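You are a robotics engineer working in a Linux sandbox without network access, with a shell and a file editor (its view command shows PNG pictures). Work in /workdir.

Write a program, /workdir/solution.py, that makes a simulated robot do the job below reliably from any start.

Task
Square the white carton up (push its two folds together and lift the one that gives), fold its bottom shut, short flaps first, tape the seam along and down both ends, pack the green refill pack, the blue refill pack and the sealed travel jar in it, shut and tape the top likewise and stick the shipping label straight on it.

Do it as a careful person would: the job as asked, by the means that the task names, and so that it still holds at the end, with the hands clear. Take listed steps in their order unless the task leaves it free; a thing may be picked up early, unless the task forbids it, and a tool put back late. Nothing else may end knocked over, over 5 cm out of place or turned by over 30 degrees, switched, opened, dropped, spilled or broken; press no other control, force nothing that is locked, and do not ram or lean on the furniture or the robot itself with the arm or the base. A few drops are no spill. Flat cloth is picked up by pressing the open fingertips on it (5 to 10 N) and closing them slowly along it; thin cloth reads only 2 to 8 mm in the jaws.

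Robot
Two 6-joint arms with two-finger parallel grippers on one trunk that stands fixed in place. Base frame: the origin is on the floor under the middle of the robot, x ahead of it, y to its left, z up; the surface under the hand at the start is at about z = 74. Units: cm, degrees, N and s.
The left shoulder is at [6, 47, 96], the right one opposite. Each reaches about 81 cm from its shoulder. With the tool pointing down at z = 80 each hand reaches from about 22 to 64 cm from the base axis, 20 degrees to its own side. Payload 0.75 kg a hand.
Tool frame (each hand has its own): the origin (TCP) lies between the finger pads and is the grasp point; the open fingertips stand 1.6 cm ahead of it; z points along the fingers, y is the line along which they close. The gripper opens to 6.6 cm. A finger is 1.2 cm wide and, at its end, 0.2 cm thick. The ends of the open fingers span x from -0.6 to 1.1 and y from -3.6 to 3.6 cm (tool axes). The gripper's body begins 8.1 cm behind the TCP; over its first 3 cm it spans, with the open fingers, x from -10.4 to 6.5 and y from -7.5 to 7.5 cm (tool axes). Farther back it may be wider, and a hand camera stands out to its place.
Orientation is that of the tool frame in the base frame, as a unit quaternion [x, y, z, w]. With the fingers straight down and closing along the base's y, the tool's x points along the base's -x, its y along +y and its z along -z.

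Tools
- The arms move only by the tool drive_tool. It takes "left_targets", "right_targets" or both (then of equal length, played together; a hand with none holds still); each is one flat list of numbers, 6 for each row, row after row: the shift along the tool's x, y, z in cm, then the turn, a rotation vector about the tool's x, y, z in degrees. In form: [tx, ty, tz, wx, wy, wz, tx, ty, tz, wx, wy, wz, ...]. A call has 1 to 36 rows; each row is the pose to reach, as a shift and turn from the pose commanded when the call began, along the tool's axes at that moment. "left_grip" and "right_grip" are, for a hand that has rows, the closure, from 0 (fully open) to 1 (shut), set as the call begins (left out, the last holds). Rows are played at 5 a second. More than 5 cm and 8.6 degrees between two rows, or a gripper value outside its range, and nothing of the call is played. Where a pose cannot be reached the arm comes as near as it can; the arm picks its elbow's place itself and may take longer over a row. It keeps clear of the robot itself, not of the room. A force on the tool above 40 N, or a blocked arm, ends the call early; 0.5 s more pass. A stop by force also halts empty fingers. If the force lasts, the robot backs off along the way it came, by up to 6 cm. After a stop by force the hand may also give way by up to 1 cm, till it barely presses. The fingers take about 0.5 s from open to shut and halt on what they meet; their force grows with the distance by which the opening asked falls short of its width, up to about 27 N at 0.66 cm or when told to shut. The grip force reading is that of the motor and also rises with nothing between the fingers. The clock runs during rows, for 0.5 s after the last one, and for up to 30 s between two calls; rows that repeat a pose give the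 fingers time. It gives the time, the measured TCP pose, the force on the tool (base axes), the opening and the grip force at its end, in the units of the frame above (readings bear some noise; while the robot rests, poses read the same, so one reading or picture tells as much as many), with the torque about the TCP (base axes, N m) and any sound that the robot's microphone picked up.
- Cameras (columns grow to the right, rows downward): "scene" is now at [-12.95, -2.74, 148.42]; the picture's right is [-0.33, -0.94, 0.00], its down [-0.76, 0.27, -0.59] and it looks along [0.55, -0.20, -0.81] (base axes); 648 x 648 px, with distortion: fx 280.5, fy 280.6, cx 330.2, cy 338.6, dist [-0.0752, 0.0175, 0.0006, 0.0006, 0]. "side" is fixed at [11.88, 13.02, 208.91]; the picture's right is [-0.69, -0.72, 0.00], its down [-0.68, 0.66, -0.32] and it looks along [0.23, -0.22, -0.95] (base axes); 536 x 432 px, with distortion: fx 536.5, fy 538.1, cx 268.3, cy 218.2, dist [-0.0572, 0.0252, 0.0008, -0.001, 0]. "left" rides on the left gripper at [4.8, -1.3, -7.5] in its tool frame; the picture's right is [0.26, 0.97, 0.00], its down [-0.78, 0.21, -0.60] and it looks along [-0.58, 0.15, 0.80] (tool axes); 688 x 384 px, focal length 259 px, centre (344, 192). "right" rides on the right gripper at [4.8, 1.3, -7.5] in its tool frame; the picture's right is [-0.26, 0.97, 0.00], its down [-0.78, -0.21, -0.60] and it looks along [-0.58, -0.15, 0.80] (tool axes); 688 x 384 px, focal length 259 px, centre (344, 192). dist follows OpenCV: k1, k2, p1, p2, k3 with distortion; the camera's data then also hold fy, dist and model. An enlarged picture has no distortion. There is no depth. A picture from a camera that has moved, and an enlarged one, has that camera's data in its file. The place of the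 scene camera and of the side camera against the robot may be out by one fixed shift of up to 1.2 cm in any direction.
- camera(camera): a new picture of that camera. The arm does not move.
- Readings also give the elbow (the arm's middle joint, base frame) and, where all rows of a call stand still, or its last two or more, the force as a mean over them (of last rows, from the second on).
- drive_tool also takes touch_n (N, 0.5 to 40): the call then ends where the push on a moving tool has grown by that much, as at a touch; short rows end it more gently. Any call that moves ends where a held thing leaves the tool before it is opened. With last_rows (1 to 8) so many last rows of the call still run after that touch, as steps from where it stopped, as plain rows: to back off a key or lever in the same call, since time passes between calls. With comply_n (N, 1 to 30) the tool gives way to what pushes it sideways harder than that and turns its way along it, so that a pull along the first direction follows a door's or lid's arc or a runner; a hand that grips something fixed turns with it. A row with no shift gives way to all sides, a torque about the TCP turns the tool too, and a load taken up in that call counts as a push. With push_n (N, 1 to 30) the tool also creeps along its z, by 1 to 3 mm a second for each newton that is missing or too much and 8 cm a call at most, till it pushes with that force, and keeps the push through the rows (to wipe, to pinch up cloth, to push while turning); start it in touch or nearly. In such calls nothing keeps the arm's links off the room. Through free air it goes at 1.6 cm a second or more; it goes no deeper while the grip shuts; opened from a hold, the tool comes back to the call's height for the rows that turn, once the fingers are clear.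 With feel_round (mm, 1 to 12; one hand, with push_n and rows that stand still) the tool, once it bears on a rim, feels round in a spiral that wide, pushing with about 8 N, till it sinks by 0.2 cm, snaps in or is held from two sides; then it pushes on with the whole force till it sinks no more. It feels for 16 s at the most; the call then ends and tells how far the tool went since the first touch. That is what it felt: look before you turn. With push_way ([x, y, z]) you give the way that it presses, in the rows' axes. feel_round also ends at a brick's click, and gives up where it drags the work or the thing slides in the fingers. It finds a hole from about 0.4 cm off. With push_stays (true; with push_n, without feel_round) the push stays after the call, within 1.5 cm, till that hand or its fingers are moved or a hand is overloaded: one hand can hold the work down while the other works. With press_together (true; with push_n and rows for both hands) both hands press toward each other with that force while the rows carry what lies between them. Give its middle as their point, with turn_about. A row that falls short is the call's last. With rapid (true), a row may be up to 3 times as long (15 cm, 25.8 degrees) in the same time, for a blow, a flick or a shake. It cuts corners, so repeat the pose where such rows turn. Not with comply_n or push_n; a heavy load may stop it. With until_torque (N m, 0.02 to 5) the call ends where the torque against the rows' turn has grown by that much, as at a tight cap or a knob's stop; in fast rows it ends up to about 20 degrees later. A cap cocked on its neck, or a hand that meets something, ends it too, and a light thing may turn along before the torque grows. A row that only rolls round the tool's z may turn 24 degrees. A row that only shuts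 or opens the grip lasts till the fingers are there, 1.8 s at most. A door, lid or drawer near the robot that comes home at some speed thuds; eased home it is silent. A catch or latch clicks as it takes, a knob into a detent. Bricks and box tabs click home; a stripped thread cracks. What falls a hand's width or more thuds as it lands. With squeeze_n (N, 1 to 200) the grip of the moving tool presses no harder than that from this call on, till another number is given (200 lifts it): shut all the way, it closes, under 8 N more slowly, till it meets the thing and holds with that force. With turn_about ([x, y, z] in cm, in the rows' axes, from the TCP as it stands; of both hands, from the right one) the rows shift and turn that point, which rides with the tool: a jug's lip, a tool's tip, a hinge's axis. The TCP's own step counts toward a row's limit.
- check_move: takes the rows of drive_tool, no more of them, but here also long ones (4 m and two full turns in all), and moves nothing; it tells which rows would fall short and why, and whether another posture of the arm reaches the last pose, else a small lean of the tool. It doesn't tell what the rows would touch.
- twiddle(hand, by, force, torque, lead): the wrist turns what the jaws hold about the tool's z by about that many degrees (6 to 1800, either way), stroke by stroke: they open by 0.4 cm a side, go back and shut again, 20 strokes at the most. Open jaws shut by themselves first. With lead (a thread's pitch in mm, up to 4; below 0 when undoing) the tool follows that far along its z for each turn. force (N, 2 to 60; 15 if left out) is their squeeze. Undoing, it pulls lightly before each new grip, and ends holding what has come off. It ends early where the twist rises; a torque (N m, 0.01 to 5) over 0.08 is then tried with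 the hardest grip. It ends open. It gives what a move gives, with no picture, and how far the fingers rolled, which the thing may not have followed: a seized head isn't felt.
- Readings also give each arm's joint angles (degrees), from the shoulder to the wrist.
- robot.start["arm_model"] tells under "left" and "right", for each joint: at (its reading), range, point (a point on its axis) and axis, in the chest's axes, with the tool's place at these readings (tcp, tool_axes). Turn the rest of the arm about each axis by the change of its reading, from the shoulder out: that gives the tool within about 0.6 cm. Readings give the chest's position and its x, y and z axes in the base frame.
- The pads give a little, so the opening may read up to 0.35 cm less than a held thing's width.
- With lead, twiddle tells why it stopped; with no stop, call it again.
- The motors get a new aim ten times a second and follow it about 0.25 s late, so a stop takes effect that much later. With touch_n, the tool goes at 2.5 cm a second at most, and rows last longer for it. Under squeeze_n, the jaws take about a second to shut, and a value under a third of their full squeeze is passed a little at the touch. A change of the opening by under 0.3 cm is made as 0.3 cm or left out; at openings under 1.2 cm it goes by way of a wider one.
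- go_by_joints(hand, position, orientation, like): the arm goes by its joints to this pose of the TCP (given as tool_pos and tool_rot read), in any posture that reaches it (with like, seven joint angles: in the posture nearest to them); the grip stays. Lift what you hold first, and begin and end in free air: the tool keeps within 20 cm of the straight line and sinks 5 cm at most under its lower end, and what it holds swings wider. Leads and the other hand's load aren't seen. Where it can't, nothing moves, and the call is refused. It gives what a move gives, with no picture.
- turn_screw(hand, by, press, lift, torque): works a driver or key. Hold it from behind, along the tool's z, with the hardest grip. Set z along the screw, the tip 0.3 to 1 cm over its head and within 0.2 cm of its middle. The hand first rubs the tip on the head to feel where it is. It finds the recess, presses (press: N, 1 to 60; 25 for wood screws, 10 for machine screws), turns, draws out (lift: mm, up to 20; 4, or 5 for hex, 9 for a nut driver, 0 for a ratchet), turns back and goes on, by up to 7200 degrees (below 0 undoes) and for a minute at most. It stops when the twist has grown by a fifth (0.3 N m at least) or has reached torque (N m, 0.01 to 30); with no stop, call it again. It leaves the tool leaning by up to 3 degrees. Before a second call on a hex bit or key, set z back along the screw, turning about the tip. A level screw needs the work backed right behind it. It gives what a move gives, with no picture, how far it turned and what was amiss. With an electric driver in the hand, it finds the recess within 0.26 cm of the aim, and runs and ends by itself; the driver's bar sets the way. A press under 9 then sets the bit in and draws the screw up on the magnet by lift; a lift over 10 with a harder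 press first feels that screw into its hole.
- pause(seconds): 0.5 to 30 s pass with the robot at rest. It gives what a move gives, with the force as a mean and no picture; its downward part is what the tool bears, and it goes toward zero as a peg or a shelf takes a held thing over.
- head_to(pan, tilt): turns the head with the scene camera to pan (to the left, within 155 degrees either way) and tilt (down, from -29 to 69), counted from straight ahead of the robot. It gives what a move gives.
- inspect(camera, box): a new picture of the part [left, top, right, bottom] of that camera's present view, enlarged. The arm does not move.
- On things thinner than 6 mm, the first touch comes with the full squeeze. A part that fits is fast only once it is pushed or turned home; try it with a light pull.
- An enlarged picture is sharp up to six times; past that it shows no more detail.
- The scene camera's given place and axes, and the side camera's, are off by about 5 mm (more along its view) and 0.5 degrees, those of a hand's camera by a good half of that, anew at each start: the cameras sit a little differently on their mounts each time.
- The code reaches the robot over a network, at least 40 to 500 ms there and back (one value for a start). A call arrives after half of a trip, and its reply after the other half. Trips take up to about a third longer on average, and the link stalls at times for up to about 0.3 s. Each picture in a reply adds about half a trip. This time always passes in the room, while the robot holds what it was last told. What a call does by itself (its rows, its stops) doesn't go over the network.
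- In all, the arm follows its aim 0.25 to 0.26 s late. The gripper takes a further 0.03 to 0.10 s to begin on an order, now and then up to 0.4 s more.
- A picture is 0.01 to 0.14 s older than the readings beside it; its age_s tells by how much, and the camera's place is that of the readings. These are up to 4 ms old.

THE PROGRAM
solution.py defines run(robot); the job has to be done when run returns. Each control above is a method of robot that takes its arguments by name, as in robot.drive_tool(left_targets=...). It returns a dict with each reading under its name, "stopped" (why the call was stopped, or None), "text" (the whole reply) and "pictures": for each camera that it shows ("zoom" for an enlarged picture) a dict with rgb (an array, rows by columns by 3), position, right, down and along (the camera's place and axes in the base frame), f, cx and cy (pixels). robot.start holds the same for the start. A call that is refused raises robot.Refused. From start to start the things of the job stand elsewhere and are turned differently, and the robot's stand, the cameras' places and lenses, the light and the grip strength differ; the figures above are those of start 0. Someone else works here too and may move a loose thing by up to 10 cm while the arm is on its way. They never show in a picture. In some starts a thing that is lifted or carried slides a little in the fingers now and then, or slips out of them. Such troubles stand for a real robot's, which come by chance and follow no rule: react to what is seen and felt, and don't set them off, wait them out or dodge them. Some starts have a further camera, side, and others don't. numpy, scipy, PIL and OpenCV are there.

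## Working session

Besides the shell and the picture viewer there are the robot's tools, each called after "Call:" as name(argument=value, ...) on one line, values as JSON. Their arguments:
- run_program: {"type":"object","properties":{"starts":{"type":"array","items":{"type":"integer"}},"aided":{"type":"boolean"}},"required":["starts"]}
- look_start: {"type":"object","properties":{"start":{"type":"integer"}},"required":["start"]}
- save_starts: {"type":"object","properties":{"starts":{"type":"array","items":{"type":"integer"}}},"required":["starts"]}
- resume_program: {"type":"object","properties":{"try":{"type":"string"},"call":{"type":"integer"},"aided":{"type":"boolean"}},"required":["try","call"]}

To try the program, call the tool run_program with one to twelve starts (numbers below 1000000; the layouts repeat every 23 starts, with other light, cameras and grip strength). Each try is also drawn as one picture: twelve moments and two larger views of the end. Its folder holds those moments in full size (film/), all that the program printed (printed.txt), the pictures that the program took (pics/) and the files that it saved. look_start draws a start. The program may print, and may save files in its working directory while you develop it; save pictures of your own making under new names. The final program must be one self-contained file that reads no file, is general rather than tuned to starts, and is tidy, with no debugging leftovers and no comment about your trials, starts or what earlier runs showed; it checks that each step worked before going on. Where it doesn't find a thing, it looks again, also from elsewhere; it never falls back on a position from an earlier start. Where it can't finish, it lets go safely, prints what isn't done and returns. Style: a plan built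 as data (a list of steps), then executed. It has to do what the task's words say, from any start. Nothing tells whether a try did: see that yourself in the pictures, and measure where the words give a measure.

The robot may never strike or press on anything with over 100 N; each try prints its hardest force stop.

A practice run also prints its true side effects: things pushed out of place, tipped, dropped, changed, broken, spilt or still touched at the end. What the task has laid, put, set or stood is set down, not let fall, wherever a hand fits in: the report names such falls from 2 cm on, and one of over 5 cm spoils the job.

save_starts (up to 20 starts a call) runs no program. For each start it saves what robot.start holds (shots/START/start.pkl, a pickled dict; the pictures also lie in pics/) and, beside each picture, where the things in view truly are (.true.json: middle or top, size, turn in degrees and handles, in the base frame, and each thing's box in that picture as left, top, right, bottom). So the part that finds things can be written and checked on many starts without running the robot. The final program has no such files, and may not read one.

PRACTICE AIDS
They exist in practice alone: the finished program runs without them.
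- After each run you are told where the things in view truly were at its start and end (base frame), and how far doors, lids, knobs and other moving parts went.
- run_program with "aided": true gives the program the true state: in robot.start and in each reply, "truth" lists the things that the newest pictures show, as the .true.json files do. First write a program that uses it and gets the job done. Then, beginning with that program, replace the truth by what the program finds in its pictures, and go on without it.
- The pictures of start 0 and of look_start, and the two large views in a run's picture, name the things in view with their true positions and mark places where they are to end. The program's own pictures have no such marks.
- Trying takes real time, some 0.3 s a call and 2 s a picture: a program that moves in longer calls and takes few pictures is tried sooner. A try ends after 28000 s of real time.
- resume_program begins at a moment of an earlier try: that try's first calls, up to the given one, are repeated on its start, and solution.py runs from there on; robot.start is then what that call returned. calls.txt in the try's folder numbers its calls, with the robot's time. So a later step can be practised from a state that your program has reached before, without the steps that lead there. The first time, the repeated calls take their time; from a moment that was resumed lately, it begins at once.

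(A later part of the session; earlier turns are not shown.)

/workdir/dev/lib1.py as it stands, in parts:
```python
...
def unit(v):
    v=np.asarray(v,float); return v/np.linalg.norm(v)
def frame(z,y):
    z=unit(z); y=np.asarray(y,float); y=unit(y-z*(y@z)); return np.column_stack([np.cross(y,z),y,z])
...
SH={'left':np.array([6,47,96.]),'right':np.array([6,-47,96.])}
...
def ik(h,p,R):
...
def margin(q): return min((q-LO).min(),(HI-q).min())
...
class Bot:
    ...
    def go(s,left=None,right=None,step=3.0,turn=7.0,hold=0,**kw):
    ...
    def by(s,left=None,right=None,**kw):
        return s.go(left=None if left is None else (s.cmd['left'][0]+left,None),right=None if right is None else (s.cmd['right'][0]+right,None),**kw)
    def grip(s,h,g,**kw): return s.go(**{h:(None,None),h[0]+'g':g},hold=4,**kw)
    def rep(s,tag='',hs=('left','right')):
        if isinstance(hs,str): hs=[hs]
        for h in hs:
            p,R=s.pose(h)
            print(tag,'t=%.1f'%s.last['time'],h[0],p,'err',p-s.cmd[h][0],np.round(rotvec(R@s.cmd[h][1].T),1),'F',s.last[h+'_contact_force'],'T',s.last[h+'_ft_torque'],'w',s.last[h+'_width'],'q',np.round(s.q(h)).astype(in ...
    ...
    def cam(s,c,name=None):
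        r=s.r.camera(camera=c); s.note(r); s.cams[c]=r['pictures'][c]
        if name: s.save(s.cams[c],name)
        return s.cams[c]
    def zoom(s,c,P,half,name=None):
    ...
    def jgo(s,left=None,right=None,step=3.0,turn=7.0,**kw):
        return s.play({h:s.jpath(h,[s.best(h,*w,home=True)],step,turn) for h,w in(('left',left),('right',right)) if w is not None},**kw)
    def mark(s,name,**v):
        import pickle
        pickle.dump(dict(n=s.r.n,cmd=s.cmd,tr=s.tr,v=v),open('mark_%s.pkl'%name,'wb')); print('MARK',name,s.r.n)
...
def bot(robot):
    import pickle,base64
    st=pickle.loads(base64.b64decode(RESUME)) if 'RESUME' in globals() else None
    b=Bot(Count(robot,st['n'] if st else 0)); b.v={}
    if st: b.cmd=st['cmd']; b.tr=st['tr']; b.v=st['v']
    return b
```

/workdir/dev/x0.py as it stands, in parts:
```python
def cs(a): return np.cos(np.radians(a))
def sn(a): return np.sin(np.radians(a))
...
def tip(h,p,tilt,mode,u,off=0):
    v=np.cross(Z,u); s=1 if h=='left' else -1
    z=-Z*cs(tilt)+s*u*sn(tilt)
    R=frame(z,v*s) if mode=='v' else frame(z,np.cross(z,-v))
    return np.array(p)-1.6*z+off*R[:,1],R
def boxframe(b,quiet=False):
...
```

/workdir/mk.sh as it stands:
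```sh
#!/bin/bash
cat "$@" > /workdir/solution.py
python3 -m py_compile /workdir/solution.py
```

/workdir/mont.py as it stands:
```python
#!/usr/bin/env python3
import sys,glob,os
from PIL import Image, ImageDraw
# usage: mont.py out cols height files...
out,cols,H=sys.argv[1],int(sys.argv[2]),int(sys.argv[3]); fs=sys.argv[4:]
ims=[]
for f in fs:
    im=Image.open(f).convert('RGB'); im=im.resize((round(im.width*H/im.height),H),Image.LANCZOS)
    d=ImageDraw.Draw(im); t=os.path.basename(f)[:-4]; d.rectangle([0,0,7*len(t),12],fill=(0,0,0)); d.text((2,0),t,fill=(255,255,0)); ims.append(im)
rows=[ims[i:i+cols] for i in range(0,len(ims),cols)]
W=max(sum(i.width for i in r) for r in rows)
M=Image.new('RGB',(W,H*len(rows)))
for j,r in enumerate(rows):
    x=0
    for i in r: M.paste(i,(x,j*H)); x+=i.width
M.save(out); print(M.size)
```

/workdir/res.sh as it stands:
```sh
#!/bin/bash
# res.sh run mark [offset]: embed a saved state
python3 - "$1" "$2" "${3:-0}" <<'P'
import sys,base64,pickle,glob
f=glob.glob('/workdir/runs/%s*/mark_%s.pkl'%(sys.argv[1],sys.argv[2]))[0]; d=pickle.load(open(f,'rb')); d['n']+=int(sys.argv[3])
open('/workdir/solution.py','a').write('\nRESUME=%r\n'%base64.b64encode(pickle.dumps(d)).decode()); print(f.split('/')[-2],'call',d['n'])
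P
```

Call:
resume_program(try="031_start16", call=150, aided=true)

```text
start 16: the program crashed; ended at 230 s after 62 calls; force stops 0; side effects: order box left bottom is still touched; order box back bottom is still touched; order box right bottom is still touched; order box front bottom is still touched; picture: runs/036_start16/film.png
truly, at the start (base frame, cm): white carton middle [40.5, -11.3, 74.2], turned -81.0 degrees; refill pack middle [32.1, 13.5, 76.0], turned -77.0 degrees; white carton inside top [35.1, -12.2, 81.8], turned -81.0 degrees; refill pack middle [44.0, 13.0, 76.0], turned -51.0 degrees; sealed travel jar middle [36.9, 30.3, 79.1], turned 163.0 degrees; shipping label middle [58.4, 15.1, 81.5], turned -108.0 degrees; white carton left bottom flap middle [30.6, -9.3, 74.8], turned to 0.0 degrees (shut 90.0, open 0.0); white carton front bottom flap middle [30.7, -12.8, 74.2], turned to 0.0 degrees (shut 90.0, open 0.0); white carton left wall middle [40.0, -7.8, 74.8], turned to 2.0 degrees (shut 90.0, open 0.0); white carton back bottom flap middle [33.0, -27.6, 75.1], turned to 0.0 degrees (shut 90.0, open 0.0); white carton back wall middle [42.8, -26.1, 75.1], turned to 178.0 degrees (shut 90.0, open 0.0); white carton left top flap middle [49.3, -6.4, 74.8], turned to 0.0 degrees (shut 90.0, open 0.0); white carton front top flap middle [50.3, -9.8, 74.2], turned to 0.0 degrees (shut 90.0, open 0.0); white carton back top flap middle [52.6, -24.6, 75.1], turned to 0.0 degrees (shut 90.0, open 0.0)
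truly, at the end (base frame, cm): white carton middle [27.1, -9.8, 87.6], turned -32.0 degrees; refill pack middle [46.2, 30.3, 76.0], turned -90.0 degrees; white carton inside top [31.1, -3.3, 93.1], turned -32.0 degrees; refill pack middle [54.0, 30.2, 76.0], turned -90.0 degrees; sealed travel jar middle [38.9, 35.2, 79.1], turned 164.0 degrees; shipping label middle [58.4, 15.1, 81.5], turned -108.0 degrees; white carton back bottom flap middle [41.5, -14.4, 97.5], turned to -3.2 degrees (shut 90.0, open 0.0); white carton right bottom flap middle [43.6, -18.0, 97.1], turned to 2.6 degrees (shut 90.0, open 0.0); white carton front bottom flap middle [27.1, -9.8, 97.5], turned to 0.2 degrees (shut 90.0, open 0.0); white carton back wall middle [41.4, -14.6, 87.6], turned to 168.1 degrees (shut 90.0, open 0.0); white carton right wall middle [43.5, -18.2, 87.6], turned to 11.9 degrees (shut 90.0, open 0.0); white carton left bottom flap middle [24.9, -6.2, 97.1], turned to 0.7 degrees (shut 90.0, open 0.0); white carton left wall middle [25.0, -6.2, 87.6], turned to 11.9 degrees (shut 90.0, open 0.0); white carton right top flap middle [43.5, -18.1, 78.1], turned to -0.1 degrees (shut 90.0, open 0.0); white carton back top flap middle [41.5, -14.4, 77.8], turned to -3.2 degrees (shut 90.0, open 0.0); white carton front top flap middle [26.9, -10.1, 77.8], turned to -5.7 degrees (shut 90.0, open 0.0)
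truly, parts that move: white carton left bottom flap turns from 90 (shut) to 0 (open) degrees: 0 at the start, 0 to 5.4 on the way, 0.7 at the end; white carton front bottom flap turns from 90 (shut) to 0 (open) degrees: 0 at the start, -1.6 to 0.5 on the way, 0.2 at the end; white carton left wall turns from 90 (shut) to 0 (open) degrees: 2 at the start, 2 to 86.7 on the way, 11.9 at the end; white carton back bottom flap turns from 90 (shut) to 0 (open) degrees: 0 at the start, -4.7 to 3.1 on the way, -3.2 at the end; white carton back wall turns from 90 (shut) to 0 (open) degrees: 178 at the start, 93.3 to 178 on the way, 168.1 at the end; white carton left top flap turns from 90 (shut) to 0 (open) degrees: 0 at the start, 0 to 0 on the way, 0 at the end; white carton front top flap turns from 90 (shut) to 0 (open) degrees: 0 at the start, -7.6 to 1.3 on the way, -5.7 at the end; white carton back top flap turns from 90 (shut) to 0 (open) degrees: 0 at the start, -3.2 to 0.1 on the way, -3.2 at the end
: 0, 'rw': 29}
f t=222.9 l [33.4  -6.16 94.92] err [ 0.22  0.34 -0.23] [0.4 0.4 0.4] F [-6.7, 15.5, 4.1] T [-0.43, -0.01, 0.01] w 0.0 q [60 35 62 10 60 66]
f t=222.9 r [ 35.21 -18.26  95.01] err [ 0.19 -0.36 -0.14] [-0.2  0.2 -0.7] F [-0.8, -3.2, 4.1] T [0.08, 0.27, 0.03] w 0.0 q [ 34   6 107  27  58  13]
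    box [ 33.9  -12.25  87.6 ] u [ 0.82 -0.57  0.  ] yaw -35 v [-0. -0. -1.] {'bbf': -2, 'btf': -1, 'bw': 159, 'fbf': -2, 'ftf': -1, 'lbf': 3, 'lw': 21, 'rbf': 3, 'rtf': 0, 'rw': 21}
f t=225.5 l [33.58 -6.11 92.94] err [0.43 0.2  0.5 ] [-0.5 -0.2 -0.3] F [-5.9, 13.5, 6.4] T [-0.86, -0.07, -0.13] w 0.0 q [61 44 48  5 75 69]
f t=225.5 r [ 35.89 -18.34  93.68] err [ 0.84 -0.25  1.24] [ 1.6 -1.7 -0.9] F [-7.7, -10.4, 17.6] T [0.93, -0.38, 0.01] w 0.0 q [ 38   9 104  14  59  23]
    box [ 34.2 -12.2  87.6] u [ 0.85 -0.53  0.  ] yaw -32 v [-0.    0.01 -1.  ] {'bbf': -1, 'btf': -2, 'bw': 167, 'fbf': -1, 'ftf': -8, 'lbf': 2, 'lw': 13, 'rbf': 2, 'rtf': 0, 'rw': 13}
f t=227.9 l [33.61 -5.58 93.  ] err [ 0.67 -0.55  2.43] [-3.2 -1.3  0.8] F [8.3, -13.4, 24.0] T [-0.29, 0.59, -0.01] w 0.0 q [61 46 45  3 79 71]
f t=227.9 r [ 36.32 -18.35  93.63] err [1.06 1.02 3.06] [ 4.1 -3.2 -0.9] F [2.3, -0.5, 38.8] T [1.34, 0.6, 0.33] w 0.0 q [ 40   9 103   9  59  27]
    box [ 34.25 -12.2   87.6 ] u [ 0.85 -0.53  0.  ] yaw -32 v [-0. -0. -1.] {'bbf': -3, 'btf': -3, 'bw': 168, 'fbf': 0, 'ftf': -6, 'lbf': 1, 'lw': 12, 'rbf': 3, 'rtf': 0, 'rw': 12}
Traceback (most recent call last):
  File "solution.py", line 282, in run
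    b.by(left=Z*14,right=Z*14,step=1.5); look('free'); b.mark('short')
    ~~~~^^^^^^^^^^^^^^^^^^^^^^^^^^^^^^^
  File "solution.py", line 101, in by
    return s.go(left=None if left is None else (s.cmd['left'][0]+left,None),right=None if right is None else (s.cmd['right'][0]+right,None),**kw)
           ~~~~^^^^^^^^^^^^^^^^^^^^^^^^^^^^^^^^^^^^^^^^^^^^^^^^^^^^^^^^^^^^^^^^^^^^^^^^^^^^^^^^^^^^^^^^^^^^^^^^^^^^^^^^^^^^^^^^^^^^^^^^^^^^^^^^^^
  File "solution.py", line 99, in go
    return s.play(paths,**kw)
           ~~~~~~^^^^^^^^^^^^
  File "solution.py", line 68, in play
    if not c: raise RuntimeError(('unreachable',h,i,p))
              ^^^^^^^^^^^^^^^^^^^^^^^^^^^^^^^^^^^^^^^^^
RuntimeError: ('unreachable', 'left', 6, array([ 32.94,  -5.03, 100.37]))
```

```bash
cd /workdir; head -19 runs/036_start16/printed.txt | cut -c1-200; ./mont.py tmp/m.png 5 300 runs/036_start16/v*.png
```

```text
g t=192.1 r [26.75 -4.34 89.03] err [-0.02 -0.14 -0.22] [-0.   0.1 -0.1] F [-0.8, -3.7, 3.5] T [0.45, -0.41, 0.02] w 0.76 q [  83   26  125 -118   58   64]
    box [36.75 -4.25 90.4 ] u [ 0.11 -0.98  0.19] yaw -84 v [ 0.98  0.07 -0.2 ] {'bbf': 1, 'btf': 0, 'bw': 101, 'fbf': 0, 'ftf': 1, 'lbf': 0, 'ltf': 0, 'lw': 79, 'rbf': 0, 'rtf': 0, 'rw': 79}
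g t=194.8 r [26.77 -4.56 99.31] err [ 0.   -0.36 -1.94] [-2.1  0.8 -0.6] F [-0.6, 1.4, -9.4] T [0.08, -0.14, -0.09] w 0.25 q [  83    9  122 -103   51   38]
    box [ 34.35 -10.85  91.55] u [ 0.13 -0.98  0.14] yaw -82 v [-0.02 -0.14 -0.99] {'bbf': -3, 'btf': 0, 'bw': 99, 'fbf': 0, 'lbf': 0, 'ltf': 0, 'lw': 81, 'rbf': 0, 'rtf': 0, 'rw': 81}
g t=200.7 r [ 42.41  -7.02 105.33] err [ 0.02 -0.06 -1.07] [-1.1  0.5  0.2] F [-16.1, -12.2, -9.3] T [0.15, -0.37, -0.15] w 0.25 q [ 39  35  42  25  96 -52]
    box [ 34.3 -10.8  90.9] u [ 0.13 -0.98  0.14] yaw -82 v [-0.02 -0.15 -0.99] {'bbf': -3, 'btf': 0, 'bw': 99, 'fbf': 0, 'lbf': 0, 'ltf': 0, 'lw': 81, 'rbf': 0, 'rtf': 0, 'rw': 81}
g t=203.0 r [ 42.41  -6.92 104.66] err [ 0.26  0.04 -1.87] [-1.4  1.9  0. ] F [16.0, 12.1, 5.1] T [-0.03, 0.16, 0.15] w 0.25 q [ 39  35  44  25  95 -52]
    box [ 34.55 -11.2   89.2 ] u [ 0.13 -0.98  0.13] yaw -82 v [-0.04 -0.13 -0.99] {'bbf': -1, 'btf': 0, 'bw': 99, 'fbf': 0, 'lbf': 0, 'ltf': 0, 'lw': 81, 'rbf': 0, 'rtf': 0, 'rw': 81}
d t=205.9 r [ 42.79  -7.38 102.79] err [ 0.64 -0.42  0.16] [ 0.1  0.  -0.7] F [10.7, 5.1, 16.6] T [-0.47, 0.09, 0.09] w 0.25 q [ 38  32  53  25  87 -56]
    box [ 34.1 -12.2  87.6] u [ 0.16 -0.99 -0.  ] yaw -81 v [-0. -0. -1.] {'bbf': -1, 'btf': 0, 'bw': 99, 'fbf': 0, 'lbf': 0, 'ltf': 0, 'lw': 81, 'rbf': 0, 'rw': 81}
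MARK stand 185
f t=217.9 l [32.94 -2.57 98.63] err [ 0.3   0.62 -0.94] [1.1 0.5 0.5] F [-6.8, 12.6, -1.8] T [-0.24, -0.11, 0.09] w 0.0 q [57 24 77 15 52 61]
f t=217.9 r [ 35.47 -21.87  98.93] err [-0.09 -0.66 -0.64] [-0.8  0.8 -0.6] F [-7.3, -6.7, -1.1] T [0.03, 0.25, 0.09] w 0.0 q [ 26   1 108  33  66   5]
    box [ 31.6 -12.4  87.6] u [ 0.59 -0.81 -0.  ] yaw -54 v [-0. -0. -1.] {'bbf': -1, 'btf': 0, 'bw': 131, 'fbf': -2, 'lbf': 5, 'ltf': 0, 'lw': 49, 'rbf': 4, 'rtf': 0, 'rw': 49}
f t=220.3 l [33.25 -4.97 96.96] err [ 0.24  0.47 -0.83] [0.9 0.4 0.7] F [-7.2, 13.1, -1.4] T [-0.32, -0.12, 0.01] w 0.0 q [59 30 67 12 57 64]
f t=220.3 r [ 35.11 -19.57  97.15] err [-0.08 -0.61 -0.64] [-0.6  1.2 -0.5] F [-8.8, -6.1, -1.0] T [0.08, 0.29, 0.09] w 0.0 q [ 30   4 107  30  62  10]
    box [ 32.8 -12.2  87.6] u [ 0.72 -0.69  0.  ] yaw -44 v [-0. -0. -1.] {'bbf': -2, 'btf': 0, 'bw': 151, 'fbf': -1, 'ftf': -1, 'lbf': 2, 'lw': 29, 'rbf': 4, 'rtf': 0, 'rw': 29}
f t=222.9 l [33.4  -6.16 94.92] err [ 0.22  0.34 -0.23] [0.4 0.4 0.4] F [-6.7, 15.5, 4.1] T [-0.43, -0.01, 0.01] w 0.0 q [60 35 62 10 60 66]
f t=222.9 r [ 35.21 -18.26  95.01] err [ 0.19 -0.36 -0.14] [-0.2  0.2 -0.7] F [-0.8, -3.2, 4.1] T [0.08, 0.27, 0.03] w 0.0 q [ 34   6 107  27  58  13]
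(1500, 600)
```

View /workdir/tmp/m.png

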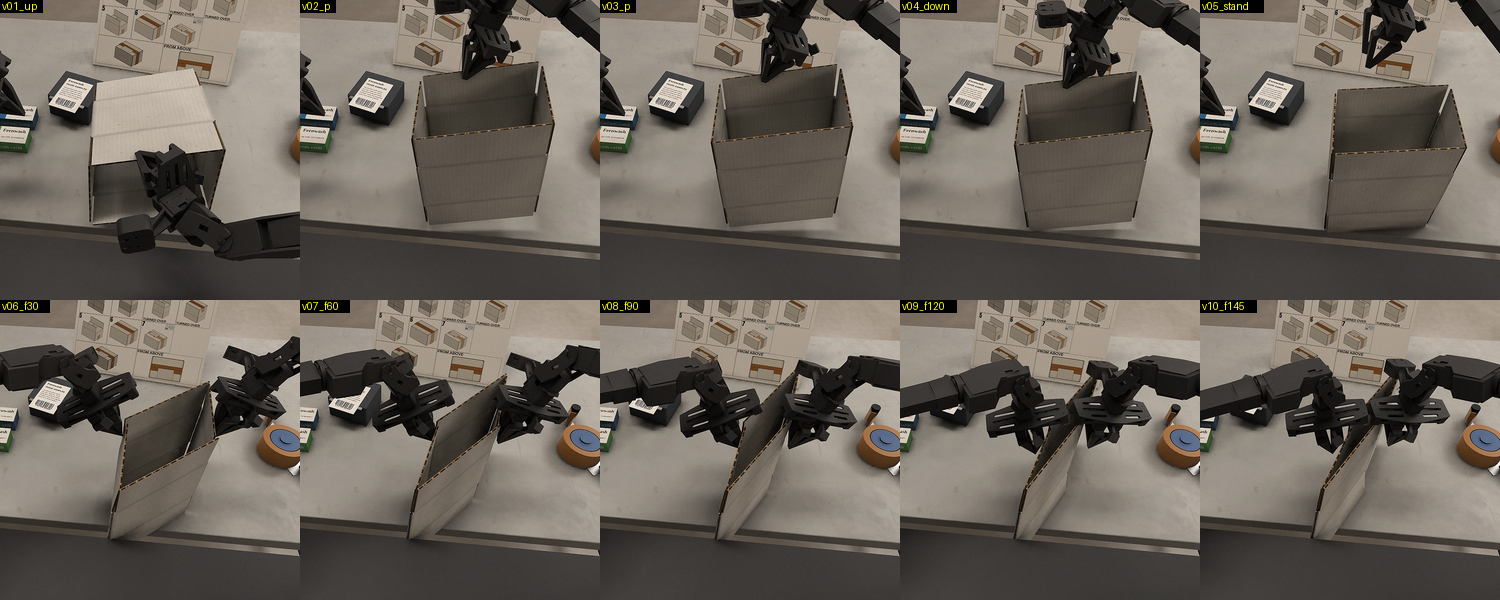

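```bash
cd /workdir; cat > dev/e20.py <<'E'
def run(robot):
    b=bot(robot); b.cam('scene')
    M,u,v=boxframe(b,True)
    def look(n): b.zoom('scene',M+Z*4,26,n); return boxframe(b)
    w=np.cross(Z,u); H=M+Z*5.6
    def fl(h,al,r=5.5,t=None):
        s=-1 if h=='left' else 1
        p=H+s*u*(10.8-r*sn(al)+0.5*cs(al))+Z*(r*cs(al)+0.5*sn(al)+0.7)
        return tip(h,p,np.interp(al,[0,90,135],[45,30,15]),'v',u)
    def both(al,**k): return dict(left=fl('left',al,**k),right=fl('right',al,**k))
    def out(W,d,z): return dict(left=(W['left'][0]-u*d+Z*z,W['left'][1]),right=(W['right'][0]+u*d+Z*z,W['right'][1]))
    W=both(0); b.jgo(**out(W,4,6),lg=0.1,rg=0.1); b.go(**out(W,4,0))
    for A in((0,10),(20,30),(45,60),(75,90),(105,120),(135,145)):
        W=[both(x) for x in A]; b.go(left=[x['left'] for x in W],right=[x['right'] for x in W],step=1); m,uu,_=look('f%d'%A[-1])
        if abs(uu@w)>0.3: return
    b.rep('f')
    b.go(**out(both(90),0,2),step=1.5); b.go(**out(both(30),3,3),step=1.5); look('free'); b.mark('short')
E
./mk.sh dev/lib1.py dev/gun0.py dev/x0.py dev/e20.py; ./res.sh 036 stand
```

```text
036_start16 call 185
```

Call:
resume_program(try="036_start16", call=185, aided=true)

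```text
start 16: the program ran to its end; ended at 238 s after 42 calls; force stops 2, the hardest at 40 N; side effects: none; picture: runs/037_start16/film.png
truly, at the start (base frame, cm): white carton middle [40.5, -11.3, 74.2], turned -81.0 degrees; refill pack middle [32.1, 13.5, 76.0], turned -77.0 degrees; white carton inside top [35.1, -12.2, 81.8], turned -81.0 degrees; refill pack middle [44.0, 13.0, 76.0], turned -51.0 degrees; sealed travel jar middle [36.9, 30.3, 79.1], turned 163.0 degrees; shipping label middle [58.4, 15.1, 81.5], turned -108.0 degrees; white carton left bottom flap middle [30.6, -9.3, 74.8], turned to 0.0 degrees (shut 90.0, open 0.0); white carton front bottom flap middle [30.7, -12.8, 74.2], turned to 0.0 degrees (shut 90.0, open 0.0); white carton left wall middle [40.0, -7.8, 74.8], turned to 2.0 degrees (shut 90.0, open 0.0); white carton back bottom flap middle [33.0, -27.6, 75.1], turned to 0.0 degrees (shut 90.0, open 0.0); white carton back wall middle [42.8, -26.1, 75.1], turned to 178.0 degrees (shut 90.0, open 0.0); white carton left top flap middle [49.3, -6.4, 74.8], turned to 0.0 degrees (shut 90.0, open 0.0); white carton front top flap middle [50.3, -9.8, 74.2], turned to 0.0 degrees (shut 90.0, open 0.0); white carton back top flap middle [52.6, -24.6, 75.1], turned to 0.0 degrees (shut 90.0, open 0.0)
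truly, at the end (base frame, cm): white carton middle [26.3, -8.0, 87.6], turned -72.0 degrees; refill pack middle [46.2, 30.3, 76.0], turned -90.0 degrees; white carton inside top [33.6, -5.6, 93.1], turned -72.0 degrees; refill pack middle [54.0, 30.2, 76.0], turned -90.0 degrees; sealed travel jar middle [38.9, 35.2, 79.1], turned 164.0 degrees; shipping label middle [58.4, 15.1, 81.5], turned -108.0 degrees; white carton left bottom flap middle [30.9, 2.1, 96.2], turned to 40.2 degrees (shut 90.0, open 0.0); white carton right bottom flap middle [37.0, -16.0, 97.1], turned to 11.7 degrees (shut 90.0, open 0.0); white carton front bottom flap middle [25.9, -8.1, 97.5], turned to -5.6 degrees (shut 90.0, open 0.0); white carton back bottom flap middle [41.3, -4.3, 97.5], turned to -1.3 degrees (shut 90.0, open 0.0); white carton left wall middle [30.4, 4.5, 87.6], turned to 85.7 degrees (shut 90.0, open 0.0); white carton right wall middle [37.2, -16.8, 87.6], turned to 85.7 degrees (shut 90.0, open 0.0); white carton back wall middle [41.2, -4.3, 87.6], turned to 94.3 degrees (shut 90.0, open 0.0); white carton right top flap middle [37.2, -16.8, 78.2], turned to -0.6 degrees (shut 90.0, open 0.0); white carton left top flap middle [30.4, 4.5, 78.2], turned to 0.0 degrees (shut 90.0, open 0.0); white carton front top flap middle [26.3, -8.0, 77.8], turned to -0.4 degrees (shut 90.0, open 0.0)
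truly, parts that move: white carton left bottom flap turns from 90 (shut) to 0 (open) degrees: 0 at the start, 0 to 64.9 on the way, 40.2 at the end; white carton front bottom flap turns from 90 (shut) to 0 (open) degrees: 0 at the start, -13.1 to 0.5 on the way, -5.6 at the end; white carton left wall turns from 90 (shut) to 0 (open) degrees: 2 at the start, 2 to 87.8 on the way, 85.7 at the end; white carton back bottom flap turns from 90 (shut) to 0 (open) degrees: 0 at the start, -3.2 to 3.1 on the way, -1.3 at the end; white carton back wall turns from 90 (shut) to 0 (open) degrees: 178 at the start, 92.2 to 178 on the way, 94.3 at the end; white carton left top flap turns from 90 (shut) to 0 (open) degrees: 0 at the start, 0 to 0 on the way, 0 at the end; white carton front top flap turns from 90 (shut) to 0 (open) degrees: 0 at the start, -4.6 to 0.2 on the way, -0.4 at the end; white carton back top flap turns from 90 (shut) to 0 (open) degrees: 0 at the start, 0 to 3.8 on the way, 3.5 at the end
    box [ 35.8  -11.95  87.6 ] u [ 0.3  -0.95  0.  ] yaw -72 v [-0. -0. -1.] {'bbf': -1, 'bw': 98, 'fbf': 0, 'ftf': 0, 'lbf': 10, 'ltf': 0, 'lw': 82, 'rbf': 7, 'rtf': 0, 'rw': 82}
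    box [ 36.25 -11.65  87.6 ] u [ 0.32 -0.95  0.  ] yaw -71 v [-0. -0. -1.] {'bbf': -1, 'bw': 99, 'fbf': -2, 'ftf': 0, 'lbf': 30, 'ltf': 0, 'lw': 81, 'rbf': 16, 'rtf': 0, 'rw': 81}
    box [ 37.1  -11.15  87.6 ] u [ 0.32 -0.95  0.  ] yaw -71 v [-0. -0. -1.] {'bbf': -3, 'bw': 101, 'fbf': -13, 'ftf': -5, 'lbf': 56, 'ltf': 0, 'lw': 79, 'rbf': 26, 'rtf': 0, 'rw': 79}
TEXT ['stopped in row 4 (left hand): the force on the tool passed its limit at 40 N (the readings are from after the stop); the commanded pose is now the measured one']
    box [ 37.85 -10.8   87.6 ] u [ 0.3  -0.96  0.  ] yaw -73 v [-0. -0. -1.] {'bbf': -1, 'bw': 96, 'fbf': -9, 'ftf': -2, 'lbf': 65, 'ltf': 0, 'lw': 84, 'rbf': 17, 'rtf': -1, 'rw': 84}
TEXT ['stopped in row 9 (right hand): the force on the tool passed its limit at 40 N (the readings are from after the stop); the commanded pose is now the measured one']
    box [34.95 -5.8  87.6 ] u [ 0.32 -0.95 -0.  ] yaw -71 v [-0. -0. -1.] {'bbf': -1, 'btf': 4, 'bw': 92, 'fbf': -5, 'ftf': -1, 'lbf': 40, 'lw': 88, 'rbf': 12, 'rtf': -1, 'rw': 88}
    box [34.55 -6.05 87.9 ] u [ 0.32 -0.95 -0.  ] yaw -71 v [ 0.03  0.01 -1.  ] {'bbf': -1, 'btf': 4, 'bw': 93, 'fbf': -10, 'ftf': -1, 'lbf': 40, 'ltf': 0, 'lw': 87, 'rbf': 12, 'rtf': -1, 'rw': 87}
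f t=231.9 l [32.47 -5.5  93.83] err [-0.41 -0.85  2.6 ] [-3.1 -0.4  1.1] F [2.7, -7.3, 19.7] T [0.11, 1.27, -0.01] w 5.96 q [ 61  38  58   6  67 -20]
f t=231.9 r [ 35.3  -19.27  92.36] err [-0.02  0.48  1.13] [ 1.4 -0.6 -0.4] F [1.6, 1.4, 4.3] T [-0.05, 0.27, 0.0] w 5.91 q [ 37   8 108  17  57 -71]
    box [33.75 -6.15 87.6 ] u [ 0.31 -0.95  0.  ] yaw -72 v [-0. -0. -1.] {'bbf': -1, 'bw': 94, 'fbf': -6, 'ftf': 0, 'lbf': 40, 'ltf': 0, 'lw': 86, 'rbf': 12, 'rtf': -1, 'rw': 86}
MARK short 227
```

```bash
cd /workdir; ./mont.py tmp/m.png 3 420 runs/037_start16/v0[1-4]*.png runs/037_start16/v0[57]*.png
```

```text
(1260, 840)
```

View /workdir/tmp/m.png

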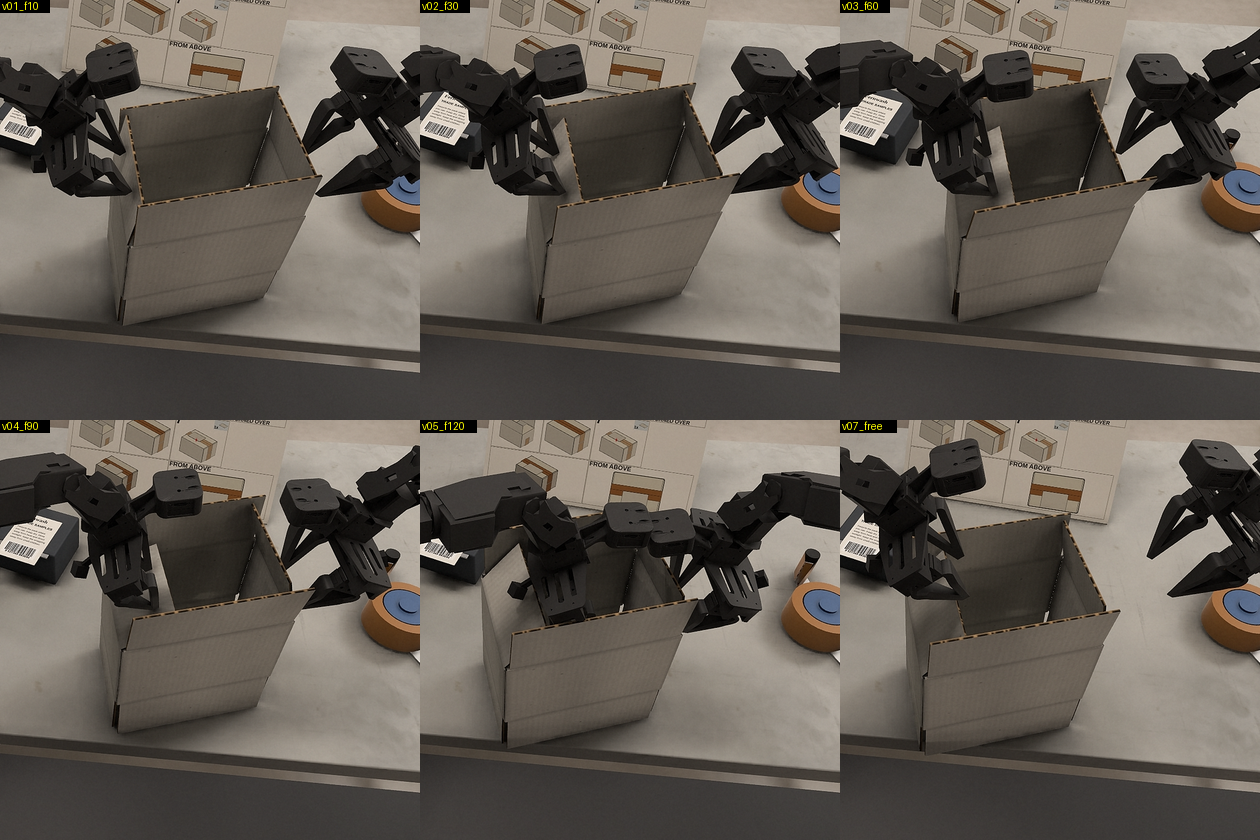

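```bash
cd /workdir; cat > dev/e21.py <<'E'
def run(robot):
    b=bot(robot); b.cam('scene')
    M,u,v=boxframe(b,True)
    def look(n): b.zoom('scene',M+Z*0,26,n); return boxframe(b)
    for h,o,s in(('right','left',1),('left','right',-1)):
        top=lambda z:tip(o,M-v*2+Z*(7.7+z),45,'p',u)
        b.jgo(**{o:top(5)}); b.go(**{o:top(-1.6)},step=1); M,u,v=boxframe(b,True)
        H=M+s*u*10.8-v*5.6; H[2]=79.5
        def fl(al,r=5.5,out=0):
            d=-v*cs(al)-s*u*sn(al); n=s*u*cs(al)-v*sn(al); psi=np.interp(al,[0,90,135],[55,40,15])
            f=(v*cs(psi)-s*u*sn(psi))*cs(18)-Z*sn(18)
            return H+d*r+n*(0.9+out)-f*1.6,frame(f,Z*s)
        p,R=fl(0,out=4); b.jgo(**{h:(p+Z*14+s*u*3,R)},**{h[0]+'g':1}); b.go(**{h:(p,R)})
        for A in((0,15,30),(45,60,75,90),(105,120,135,150)):
            b.go(**{h:[fl(x) for x in A]},step=1); look(h+'%d'%A[-1])
        b.rep('f',h)
        b.go(**{h:[fl(120),fl(90,out=2),fl(70,out=5)]},step=1.5); b.by(**{h:s*u*12}); b.by(**{h:Z*17}); b.by(**{o:Z*5}); b.by(**{o:-s*u*14}); M,u,v=look('free'); b.mark(h)
E
./mk.sh dev/lib1.py dev/gun0.py dev/x0.py dev/e21.py; ./res.sh 031 square
```

```text
031_start16 call 150
```

Call:
resume_program(try="031_start16", call=150, aided=true)

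```text
start 16: the program crashed; ended at 189 s after 11 calls; force stops 0; side effects: order box back is still touched; picture: runs/038_start16/film.png
truly, at the start (base frame, cm): white carton middle [40.5, -11.3, 74.2], turned -81.0 degrees; refill pack middle [32.1, 13.5, 76.0], turned -77.0 degrees; white carton inside top [35.1, -12.2, 81.8], turned -81.0 degrees; refill pack middle [44.0, 13.0, 76.0], turned -51.0 degrees; sealed travel jar middle [36.9, 30.3, 79.1], turned 163.0 degrees; shipping label middle [58.4, 15.1, 81.5], turned -108.0 degrees; white carton left bottom flap middle [30.6, -9.3, 74.8], turned to 0.0 degrees (shut 90.0, open 0.0); white carton front bottom flap middle [30.7, -12.8, 74.2], turned to 0.0 degrees (shut 90.0, open 0.0); white carton left wall middle [40.0, -7.8, 74.8], turned to 2.0 degrees (shut 90.0, open 0.0); white carton back bottom flap middle [33.0, -27.6, 75.1], turned to 0.0 degrees (shut 90.0, open 0.0); white carton back wall middle [42.8, -26.1, 75.1], turned to 178.0 degrees (shut 90.0, open 0.0); white carton left top flap middle [49.3, -6.4, 74.8], turned to 0.0 degrees (shut 90.0, open 0.0); white carton front top flap middle [50.3, -9.8, 74.2], turned to 0.0 degrees (shut 90.0, open 0.0); white carton back top flap middle [52.6, -24.6, 75.1], turned to 0.0 degrees (shut 90.0, open 0.0)
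truly, at the end (base frame, cm): white carton middle [37.9, -2.2, 74.2], turned -84.0 degrees; refill pack middle [46.2, 30.3, 76.0], turned -90.0 degrees; white carton inside top [32.5, -2.8, 81.8], turned -84.0 degrees; refill pack middle [54.0, 30.2, 76.0], turned -90.0 degrees; sealed travel jar middle [38.9, 35.2, 79.1], turned 164.0 degrees; shipping label middle [58.4, 15.1, 81.5], turned -108.0 degrees; white carton right bottom flap middle [30.0, -17.7, 80.9], turned to -0.0 degrees (shut 90.0, open 0.0); white carton back wall middle [38.6, -9.1, 87.9], turned to 117.4 degrees (shut 90.0, open 0.0); white carton back bottom flap middle [28.8, -10.1, 87.9], turned to 0.1 degrees (shut 90.0, open 0.0); white carton left wall middle [37.1, 5.5, 81.1], turned to 62.6 degrees (shut 90.0, open 0.0); white carton left bottom flap middle [27.7, 4.5, 81.1], turned to 0.0 degrees (shut 90.0, open 0.0); white carton back top flap middle [48.5, -8.0, 87.9], turned to 0.1 degrees (shut 90.0, open 0.0); white carton right wall middle [39.4, -16.8, 80.9], turned to 62.6 degrees (shut 90.0, open 0.0); white carton left top flap middle [46.5, 6.5, 81.1], turned to 0.0 degrees (shut 90.0, open 0.0); white carton front bottom flap middle [28.1, -3.2, 74.2], turned to 0.3 degrees (shut 90.0, open 0.0); white carton front top flap middle [47.7, -1.2, 74.2], turned to 0.2 degrees (shut 90.0, open 0.0)
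truly, parts that move: white carton left bottom flap turns from 90 (shut) to 0 (open) degrees: 0 at the start, 0 to 0 on the way, 0 at the end; white carton front bottom flap turns from 90 (shut) to 0 (open) degrees: 0 at the start, 0 to 0.3 on the way, 0.3 at the end; white carton left wall turns from 90 (shut) to 0 (open) degrees: 2 at the start, 2 to 85.8 on the way, 62.6 at the end; white carton back bottom flap turns from 90 (shut) to 0 (open) degrees: 0 at the start, 0 to 0.1 on the way, 0.1 at the end; white carton back wall turns from 90 (shut) to 0 (open) degrees: 178 at the start, 94.2 to 178 on the way, 117.4 at the end; white carton left top flap turns from 90 (shut) to 0 (open) degrees: 0 at the start, 0 to 0 on the way, 0 at the end; white carton front top flap turns from 90 (shut) to 0 (open) degrees: 0 at the start, 0 to 0.2 on the way, 0.2 at the end; white carton back top flap turns from 90 (shut) to 0 (open) degrees: 0 at the start, 0 to 0.1 on the way, 0.1 at the end
TEXT ["right hand out of reach, approached as far as the arm can: row 5 (row 5: the arm would meet the robot's body; short by 1.4 cm and 0.0 degrees)"]
Traceback (most recent call last):
  File "solution.py", line 272, in run
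    b.go(**{h:[fl(x) for x in A]},step=1); look(h+'%d'%A[-1])
    ~~~~^^^^^^^^^^^^^^^^^^^^^^^^^^^^^^^^^
  File "solution.py", line 99, in go
    return s.play(paths,**kw)
           ~~~~~~^^^^^^^^^^^^
  File "solution.py", line 70, in play
    if margin(q)<0: raise RuntimeError(('limit',h,i,q))
                    ^^^^^^^^^^^^^^^^^^^^^^^^^^^^^^^^^^^
RuntimeError: ('limit', 'right', 8, array([ 53.26,  38.62, 151.55, 177.59,  82.15, -90.45]))
```

```bash
cd /workdir; cat >> dev/x0.py <<'E'
def feasible(b,h,path,q=None):
    out=[]
    for q in ik(h,*path[0]):
        if q[4]<0: continue
        m=margin(q)
        for p,R in path[1:]:
            c=ik(h,p,R)
            if not c: return -99
            q=min(c,key=lambda k:np.abs(k-q).sum()); m=min(m,margin(q))
        out.append(m)
    return max(out) if out else -99
def hinge(b,name):
    M,u,v=boxframe(b,True); T=b.T
    opp={'left':'right','right':'left','front':'back','back':'front'}; s,e,_=name.split()
    t=T.get(name) or T[' '.join([opp[s],e,'flap'])]; H=np.array(t['pivot']); a=np.array(t['axis'])
    if name not in T: H[:2]=2*M[:2]-H[:2]
    n=unit(np.cross(Z,a)); n*=np.sign(n@(M-H))
    return H,n
E
cat > dev/e22.py <<'E'
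def run(robot):
    b=bot(robot); b.cam('scene')
    M,u,v=boxframe(b,True)
    def look(n): b.zoom('scene',M+Z*6,26,n); return boxframe(b)
    for name,var in(('right bottom flap','A'),('left bottom flap','B')):
        H,n=hinge(b,name); H=H-n*0.17; r=5.3
        def pose(al,lam,s,gap=0,down=0,r=r,lean=10):
            d=Z*cs(al)+n*sn(al); z=-(Z*cs(lam)+n*sn(lam)); y=n*cs(lam)-Z*sn(lam)
            a=np.cross(Z,n); a*=np.sign(a[0]); z=z*cs(lean)+a*sn(lean)
            return H+d*r+y*gap/2-z*1.6-Z*down,frame(z,y*s)
        if var=='A':
            P1=lambda s:[pose(a,a,s,down=0.5) for a in(0,15,30,45)]
            P2=lambda s:[pose(a,l,s,3.2,down=0.5) for a,l in((50,42),(60,35),(75,25),(90,15),(100,10))]
        else:
            P1=lambda s:[pose(a,a/2,s,down=1) for a in(0,15,30,45)]
            P2=lambda s:[pose(a,l,s,g,down=0.8) for a,l,g in((60,20,1.3),(75,15,1.8),(90,10,1.5),(100,10,1))]
        s=max((1,-1),key=lambda s:feasible(b,'right',P1(s)+P2(s))); print(name,H,n,s,feasible(b,'right',P1(s)+P2(s)))
        p,R=pose(0,0,s); b.jgo(right=(p+Z*4,R),rg=0.2); b.go(right=(p+Z*0.5,R),step=1.5); b.grip('right',1,squeeze_n=200 if var=='A' else 7); b.rep('g','right')
        b.go(right=P1(s),step=0.8,turn=4); look(var+'1'); b.rep('p1','right')
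        b.go(right=P2(s)[:3],step=0.8,turn=4,**({'rg':0.5} if var=='A' else {})); look(var+'2')
        b.go(right=P2(s)[3:],step=0.8,turn=4); look(var+'3'); b.rep('p3','right')
        b.by(right=Z*12,step=2); look(var+'free'); b.mark(var)
E
./mk.sh dev/lib1.py dev/gun0.py dev/x0.py dev/e22.py; ./res.sh 036 stand
```

```text
036_start16 call 185
```

Call:
resume_program(try="036_start16", call=185, aided=true)

```text
start 16: the program ran to its end; ended at 258 s after 56 calls; force stops 0; side effects: order box left is still touched; order box left bottom is still touched; picture: runs/039_start16/film.png
truly, at the start (base frame, cm): white carton middle [40.5, -11.3, 74.2], turned -81.0 degrees; refill pack middle [32.1, 13.5, 76.0], turned -77.0 degrees; white carton inside top [35.1, -12.2, 81.8], turned -81.0 degrees; refill pack middle [44.0, 13.0, 76.0], turned -51.0 degrees; sealed travel jar middle [36.9, 30.3, 79.1], turned 163.0 degrees; shipping label middle [58.4, 15.1, 81.5], turned -108.0 degrees; white carton left bottom flap middle [30.6, -9.3, 74.8], turned to 0.0 degrees (shut 90.0, open 0.0); white carton front bottom flap middle [30.7, -12.8, 74.2], turned to 0.0 degrees (shut 90.0, open 0.0); white carton left wall middle [40.0, -7.8, 74.8], turned to 2.0 degrees (shut 90.0, open 0.0); white carton back bottom flap middle [33.0, -27.6, 75.1], turned to 0.0 degrees (shut 90.0, open 0.0); white carton back wall middle [42.8, -26.1, 75.1], turned to 178.0 degrees (shut 90.0, open 0.0); white carton left top flap middle [49.3, -6.4, 74.8], turned to 0.0 degrees (shut 90.0, open 0.0); white carton front top flap middle [50.3, -9.8, 74.2], turned to 0.0 degrees (shut 90.0, open 0.0); white carton back top flap middle [52.6, -24.6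, 75.1], turned to 0.0 degrees (shut 90.0, open 0.0)
truly, at the end (base frame, cm): white carton middle [28.1, -17.4, 94.5], turned -80.0 degrees; refill pack middle [46.2, 30.3, 76.0], turned -90.0 degrees; white carton inside top [35.8, -17.0, 99.9], turned -80.0 degrees; refill pack middle [54.0, 30.2, 76.0], turned -90.0 degrees; sealed travel jar middle [38.9, 35.2, 79.1], turned 164.0 degrees; shipping label middle [58.4, 15.1, 81.5], turned -108.0 degrees; white carton left bottom flap middle [34.2, -7.3, 105.6], turned to 1.1 degrees (shut 90.0, open 0.0); white carton left wall middle [34.0, -5.7, 96.3], turned to 86.4 degrees (shut 90.0, open 0.0); white carton front bottom flap middle [28.3, -19.0, 104.2], turned to -0.1 degrees (shut 90.0, open 0.0); white carton back bottom flap middle [43.7, -17.3, 104.2], turned to -1.4 degrees (shut 90.0, open 0.0); white carton back wall middle [43.4, -15.8, 94.4], turned to 93.6 degrees (shut 90.0, open 0.0); white carton left top flap middle [33.8, -4.1, 86.9], turned to 0.0 degrees (shut 90.0, open 0.0); white carton right bottom flap middle [37.4, -25.4, 100.6], turned to 60.1 degrees (shut 90.0, open 0.0); white carton front top flap middle [27.9, -15.8, 84.7], turned to 0.0 degrees (shut 90.0, open 0.0); white carton back top flap middle [43.2, -14.2, 84.7], turned to 1.1 degrees (shut 90.0, open 0.0); white carton right wall middle [37.6, -27.4, 92.6], turned to 86.4 degrees (shut 90.0, open 0.0)
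truly, parts that move: white carton left bottom flap turns from 90 (shut) to 0 (open) degrees: 0 at the start, -3.7 to 17.7 on the way, 1.1 at the end; white carton front bottom flap turns from 90 (shut) to 0 (open) degrees: 0 at the start, -0.1 to 0.5 on the way, -0.1 at the end; white carton left wall turns from 90 (shut) to 0 (open) degrees: 2 at the start, 2 to 87.5 on the way, 86.4 at the end; white carton back bottom flap turns from 90 (shut) to 0 (open) degrees: 0 at the start, -6 to 0 on the way, -1.4 at the end; white carton back wall turns from 90 (shut) to 0 (open) degrees: 178 at the start, 92.5 to 178 on the way, 93.6 at the end; white carton left top flap turns from 90 (shut) to 0 (open) degrees: 0 at the start, 0 to 0 on the way, 0 at the end; white carton front top flap turns from 90 (shut) to 0 (open) degrees: 0 at the start, -1.5 to 1.1 on the way, 0 at the end; white carton back top flap turns from 90 (shut) to 0 (open) degrees: 0 at the start, 0 to 2.7 on the way, 1.1 at the end
187723590577846
g t=219.8 r [ 35.46 -23.46 100.35] err [-0.06  0.01 -0.33] [-0.2  0.5 -0. ] F [1.8, 1.2, 2.4] T [-0.15, 0.1, -0.04] w 0.25 q [ 42   0 102  -7  72  44]
    box [ 34.2  -12.35  87.6 ] u [ 0.17 -0.99  0.  ] yaw -80 v [-0. -0. -1.] {'bbf': -6, 'btf': 2, 'bw': 99, 'fbf': 0, 'ftf': -2, 'lbf': 0, 'lw': 81, 'rbf': 47, 'rtf': 0, 'rw': 81}
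p1 t=223.3 r [ 35.53 -19.03  97.41] err [ 0.01 -0.42 -0.25] [-0.6  0.6 -0.2] F [-6.1, -12.7, 3.3] T [0.34, 0.04, 0.25] w 0.28 q [ 58  31  74 -33 109  52]
    box [ 35.  -11.9  87.6] u [ 0.11 -0.99  0.  ] yaw -84 v [-0. -0. -1.] {'bbf': -2, 'btf': 3, 'bw': 93, 'fbf': 0, 'ftf': -1, 'lbf': 0, 'lw': 87, 'rbf': 84, 'rtf': 0, 'rw': 87}
    box [ 35.   -11.85  87.6 ] u [ 0.11 -0.99  0.  ] yaw -84 v [-0. -0. -1.] {'bbf': -2, 'btf': 2, 'bw': 93, 'fbf': 0, 'ftf': -1, 'lbf': 0, 'lw': 87, 'rbf': 114, 'rtf': 0, 'rw': 87}
p3 t=229.5 r [ 35.55 -16.53  92.39] err [ 0.03 -0.13 -0.76] [-1.3  0.8 -0. ] F [7.4, 9.8, 3.9] T [-0.37, 0.09, -0.04] w 3.28 q [ 52  19  92 -15  73  56]
    box [ 34.85 -12.35  87.6 ] u [ 0.1  -0.99  0.  ] yaw -84 v [-0. -0. -1.] {'bbf': -2, 'btf': 1, 'bw': 93, 'fbf': 0, 'ftf': 0, 'lbf': 0, 'lw': 87, 'rbf': 61, 'rtf': 0, 'rw': 87}
MARK A 215
left bottom flap [33.69 -1.03 93.3 ] [ 0.06 -1.   -0.  ] 1 36.23471975728413
g t=246.0 r [33.4  -1.13 98.79] err [-0.01 -0.08 -1.89] [-1.8  1.1 -0.3] F [8.8, 18.4, 2.9] T [-0.2, 0.19, -0.03] w 0.31 q [  62   36   51   -8   90 -121]
    box [ 35.4  -14.15  87.6 ] u [ 0.19 -0.98 -0.  ] yaw -79 v [-0. -0. -1.] {'bbf': -1, 'btf': 0, 'bw': 93, 'fbf': 0, 'ftf': 1, 'lbf': 18, 'ltf': 0, 'lw': 87, 'rbf': 60, 'rtf': 0, 'rw': 87}
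p1 t=248.8 r [33.57 -4.89 97.7 ] err [-0.1  0.5  0.2] [ 0.3 -0.5  0.6] F [4.0, 8.8, 10.3] T [-0.27, -0.05, 0.08] w 0.31 q [  54   14   91    8   51 -131]
    box [ 36.  -17.3  87.6] u [ 0.21 -0.98 -0.  ] yaw -78 v [-0. -0. -1.] {'bbf': -1, 'btf': 1, 'bw': 94, 'fbf': 0, 'ftf': 1, 'lbf': 7, 'ltf': 0, 'lw': 86, 'rbf': 60, 'rw': 86}
    box [ 36.1  -17.15  87.7 ] u [ 0.21 -0.98  0.01] yaw -78 v [-0.   -0.01 -1.  ] {'bbf': -1, 'btf': 1, 'bw': 94, 'fbf': 0, 'ftf': 0, 'lbf': 8, 'ltf': 0, 'lw': 86, 'rbf': 60, 'rw': 86}
p3 t=254.0 r [33.6  -6.86 94.26] err [-0.17  0.16  1.22] [ 1.2 -0.7  0.4] F [-6.0, -7.4, 17.7] T [-0.62, 1.12, 0.3] w 0.39 q [  56   18   90   -2   57 -126]
    box [ 35.75 -16.6   94.45] u [ 0.16 -0.97 -0.16] yaw -81 v [-0.02  0.16 -0.99] {'bbf': -1, 'btf': 1, 'bw': 94, 'fbf': 0, 'ftf': 0, 'lbf': 1, 'ltf': 0, 'lw': 86, 'rbf': 60, 'rw': 86}
MARK B 241
```

```bash
cd /workdir; cat >> dev/x0.py <<'E'
def fold(b,name,lam=45,end=100,look=None,along=0,lean=10):
    H,n=hinge(b,name); H=H-n*0.17; r=5.3 if name.startswith(('left','right')) else 5.0
    a=np.cross(Z,n); a*=np.sign(a@(H-SH['right'])); H=H+a*along
    def pose(al,lam,s,gap=0,down=0.5):
        d=Z*cs(al)+n*sn(al); z=-(Z*cs(lam)+n*sn(lam)); y=n*cs(lam)-Z*sn(lam); z=z*cs(lean)+a*sn(lean)
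        return H+d*r+y*gap/2-z*1.6-Z*down,frame(z,y*s)
    P1=lambda s:[pose(x,x,s) for x in np.linspace(0,lam,4)]
    P2=lambda s:[pose(x,l,s,3.2) for x,l in zip(np.linspace(lam+5,end,4),np.linspace(lam-3,20,4))]
    s=max((1,-1),key=lambda s:feasible(b,'right',P1(s)+P2(s))); print(name,s,'%.0f'%feasible(b,'right',P1(s)+P2(s)))
    p,R=pose(0,0,s,down=0); b.jgo(right=(p+Z*4,R),rg=0.2); b.go(right=(p+Z*0.5,R),step=1.5); b.grip('right',1,squeeze_n=200)
    b.go(right=P1(s),step=0.8,turn=4); boxframe(b)
    b.go(right=P2(s),step=0.8,turn=4,rg=0.5); boxframe(b); b.rep('p2','right')
    p,R=b.cmd['right']; b.go(right=(p+Z*12-n*2,R),step=2)
def overfold(b,name):
    H,n=hinge(b,name); r=5.5
    def pose(al,s):
        return H+r*(Z*cs(al)+n*sn(al))+0.6*(Z*sn(al)-n*cs(al))+Z*1.6,frame(-Z,np.cross(Z,n)*s)
    P=lambda s:[pose(x,s) for x in(55,70,90,110,125,140,152)]
    s=max((1,-1),key=lambda s:feasible(b,'right',P(s))); print(name,s,'%.0f'%feasible(b,'right',P(s)))
    p,R=pose(55,s); b.jgo(right=(p+Z*7,R),rg=1); b.go(right=P(s),step=1); boxframe(b); b.rep('p3','right')
    b.go(right=[pose(100,s),(p+Z*7,R)],step=2); boxframe(b)
E
cat > dev/e23.py <<'E'
def run(robot):
    b=bot(robot); b.cam('scene')
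    M,u,v=boxframe(b,True)
    def look(n): b.zoom('scene',M+Z*6,26,n)
    overfold(b,'right bottom flap'); look('r')
    fold(b,'left bottom flap'); overfold(b,'left bottom flap'); look('l'); b.mark('short')
    fold(b,'back bottom flap',40,90); look('b'); boxframe(b)
    fold(b,'front bottom flap',45,90); look('f'); boxframe(b); b.mark('long')
E
./mk.sh dev/lib1.py dev/gun0.py dev/x0.py dev/e23.py; ./res.sh 039 A
```

```text
039_start16 call 215
```

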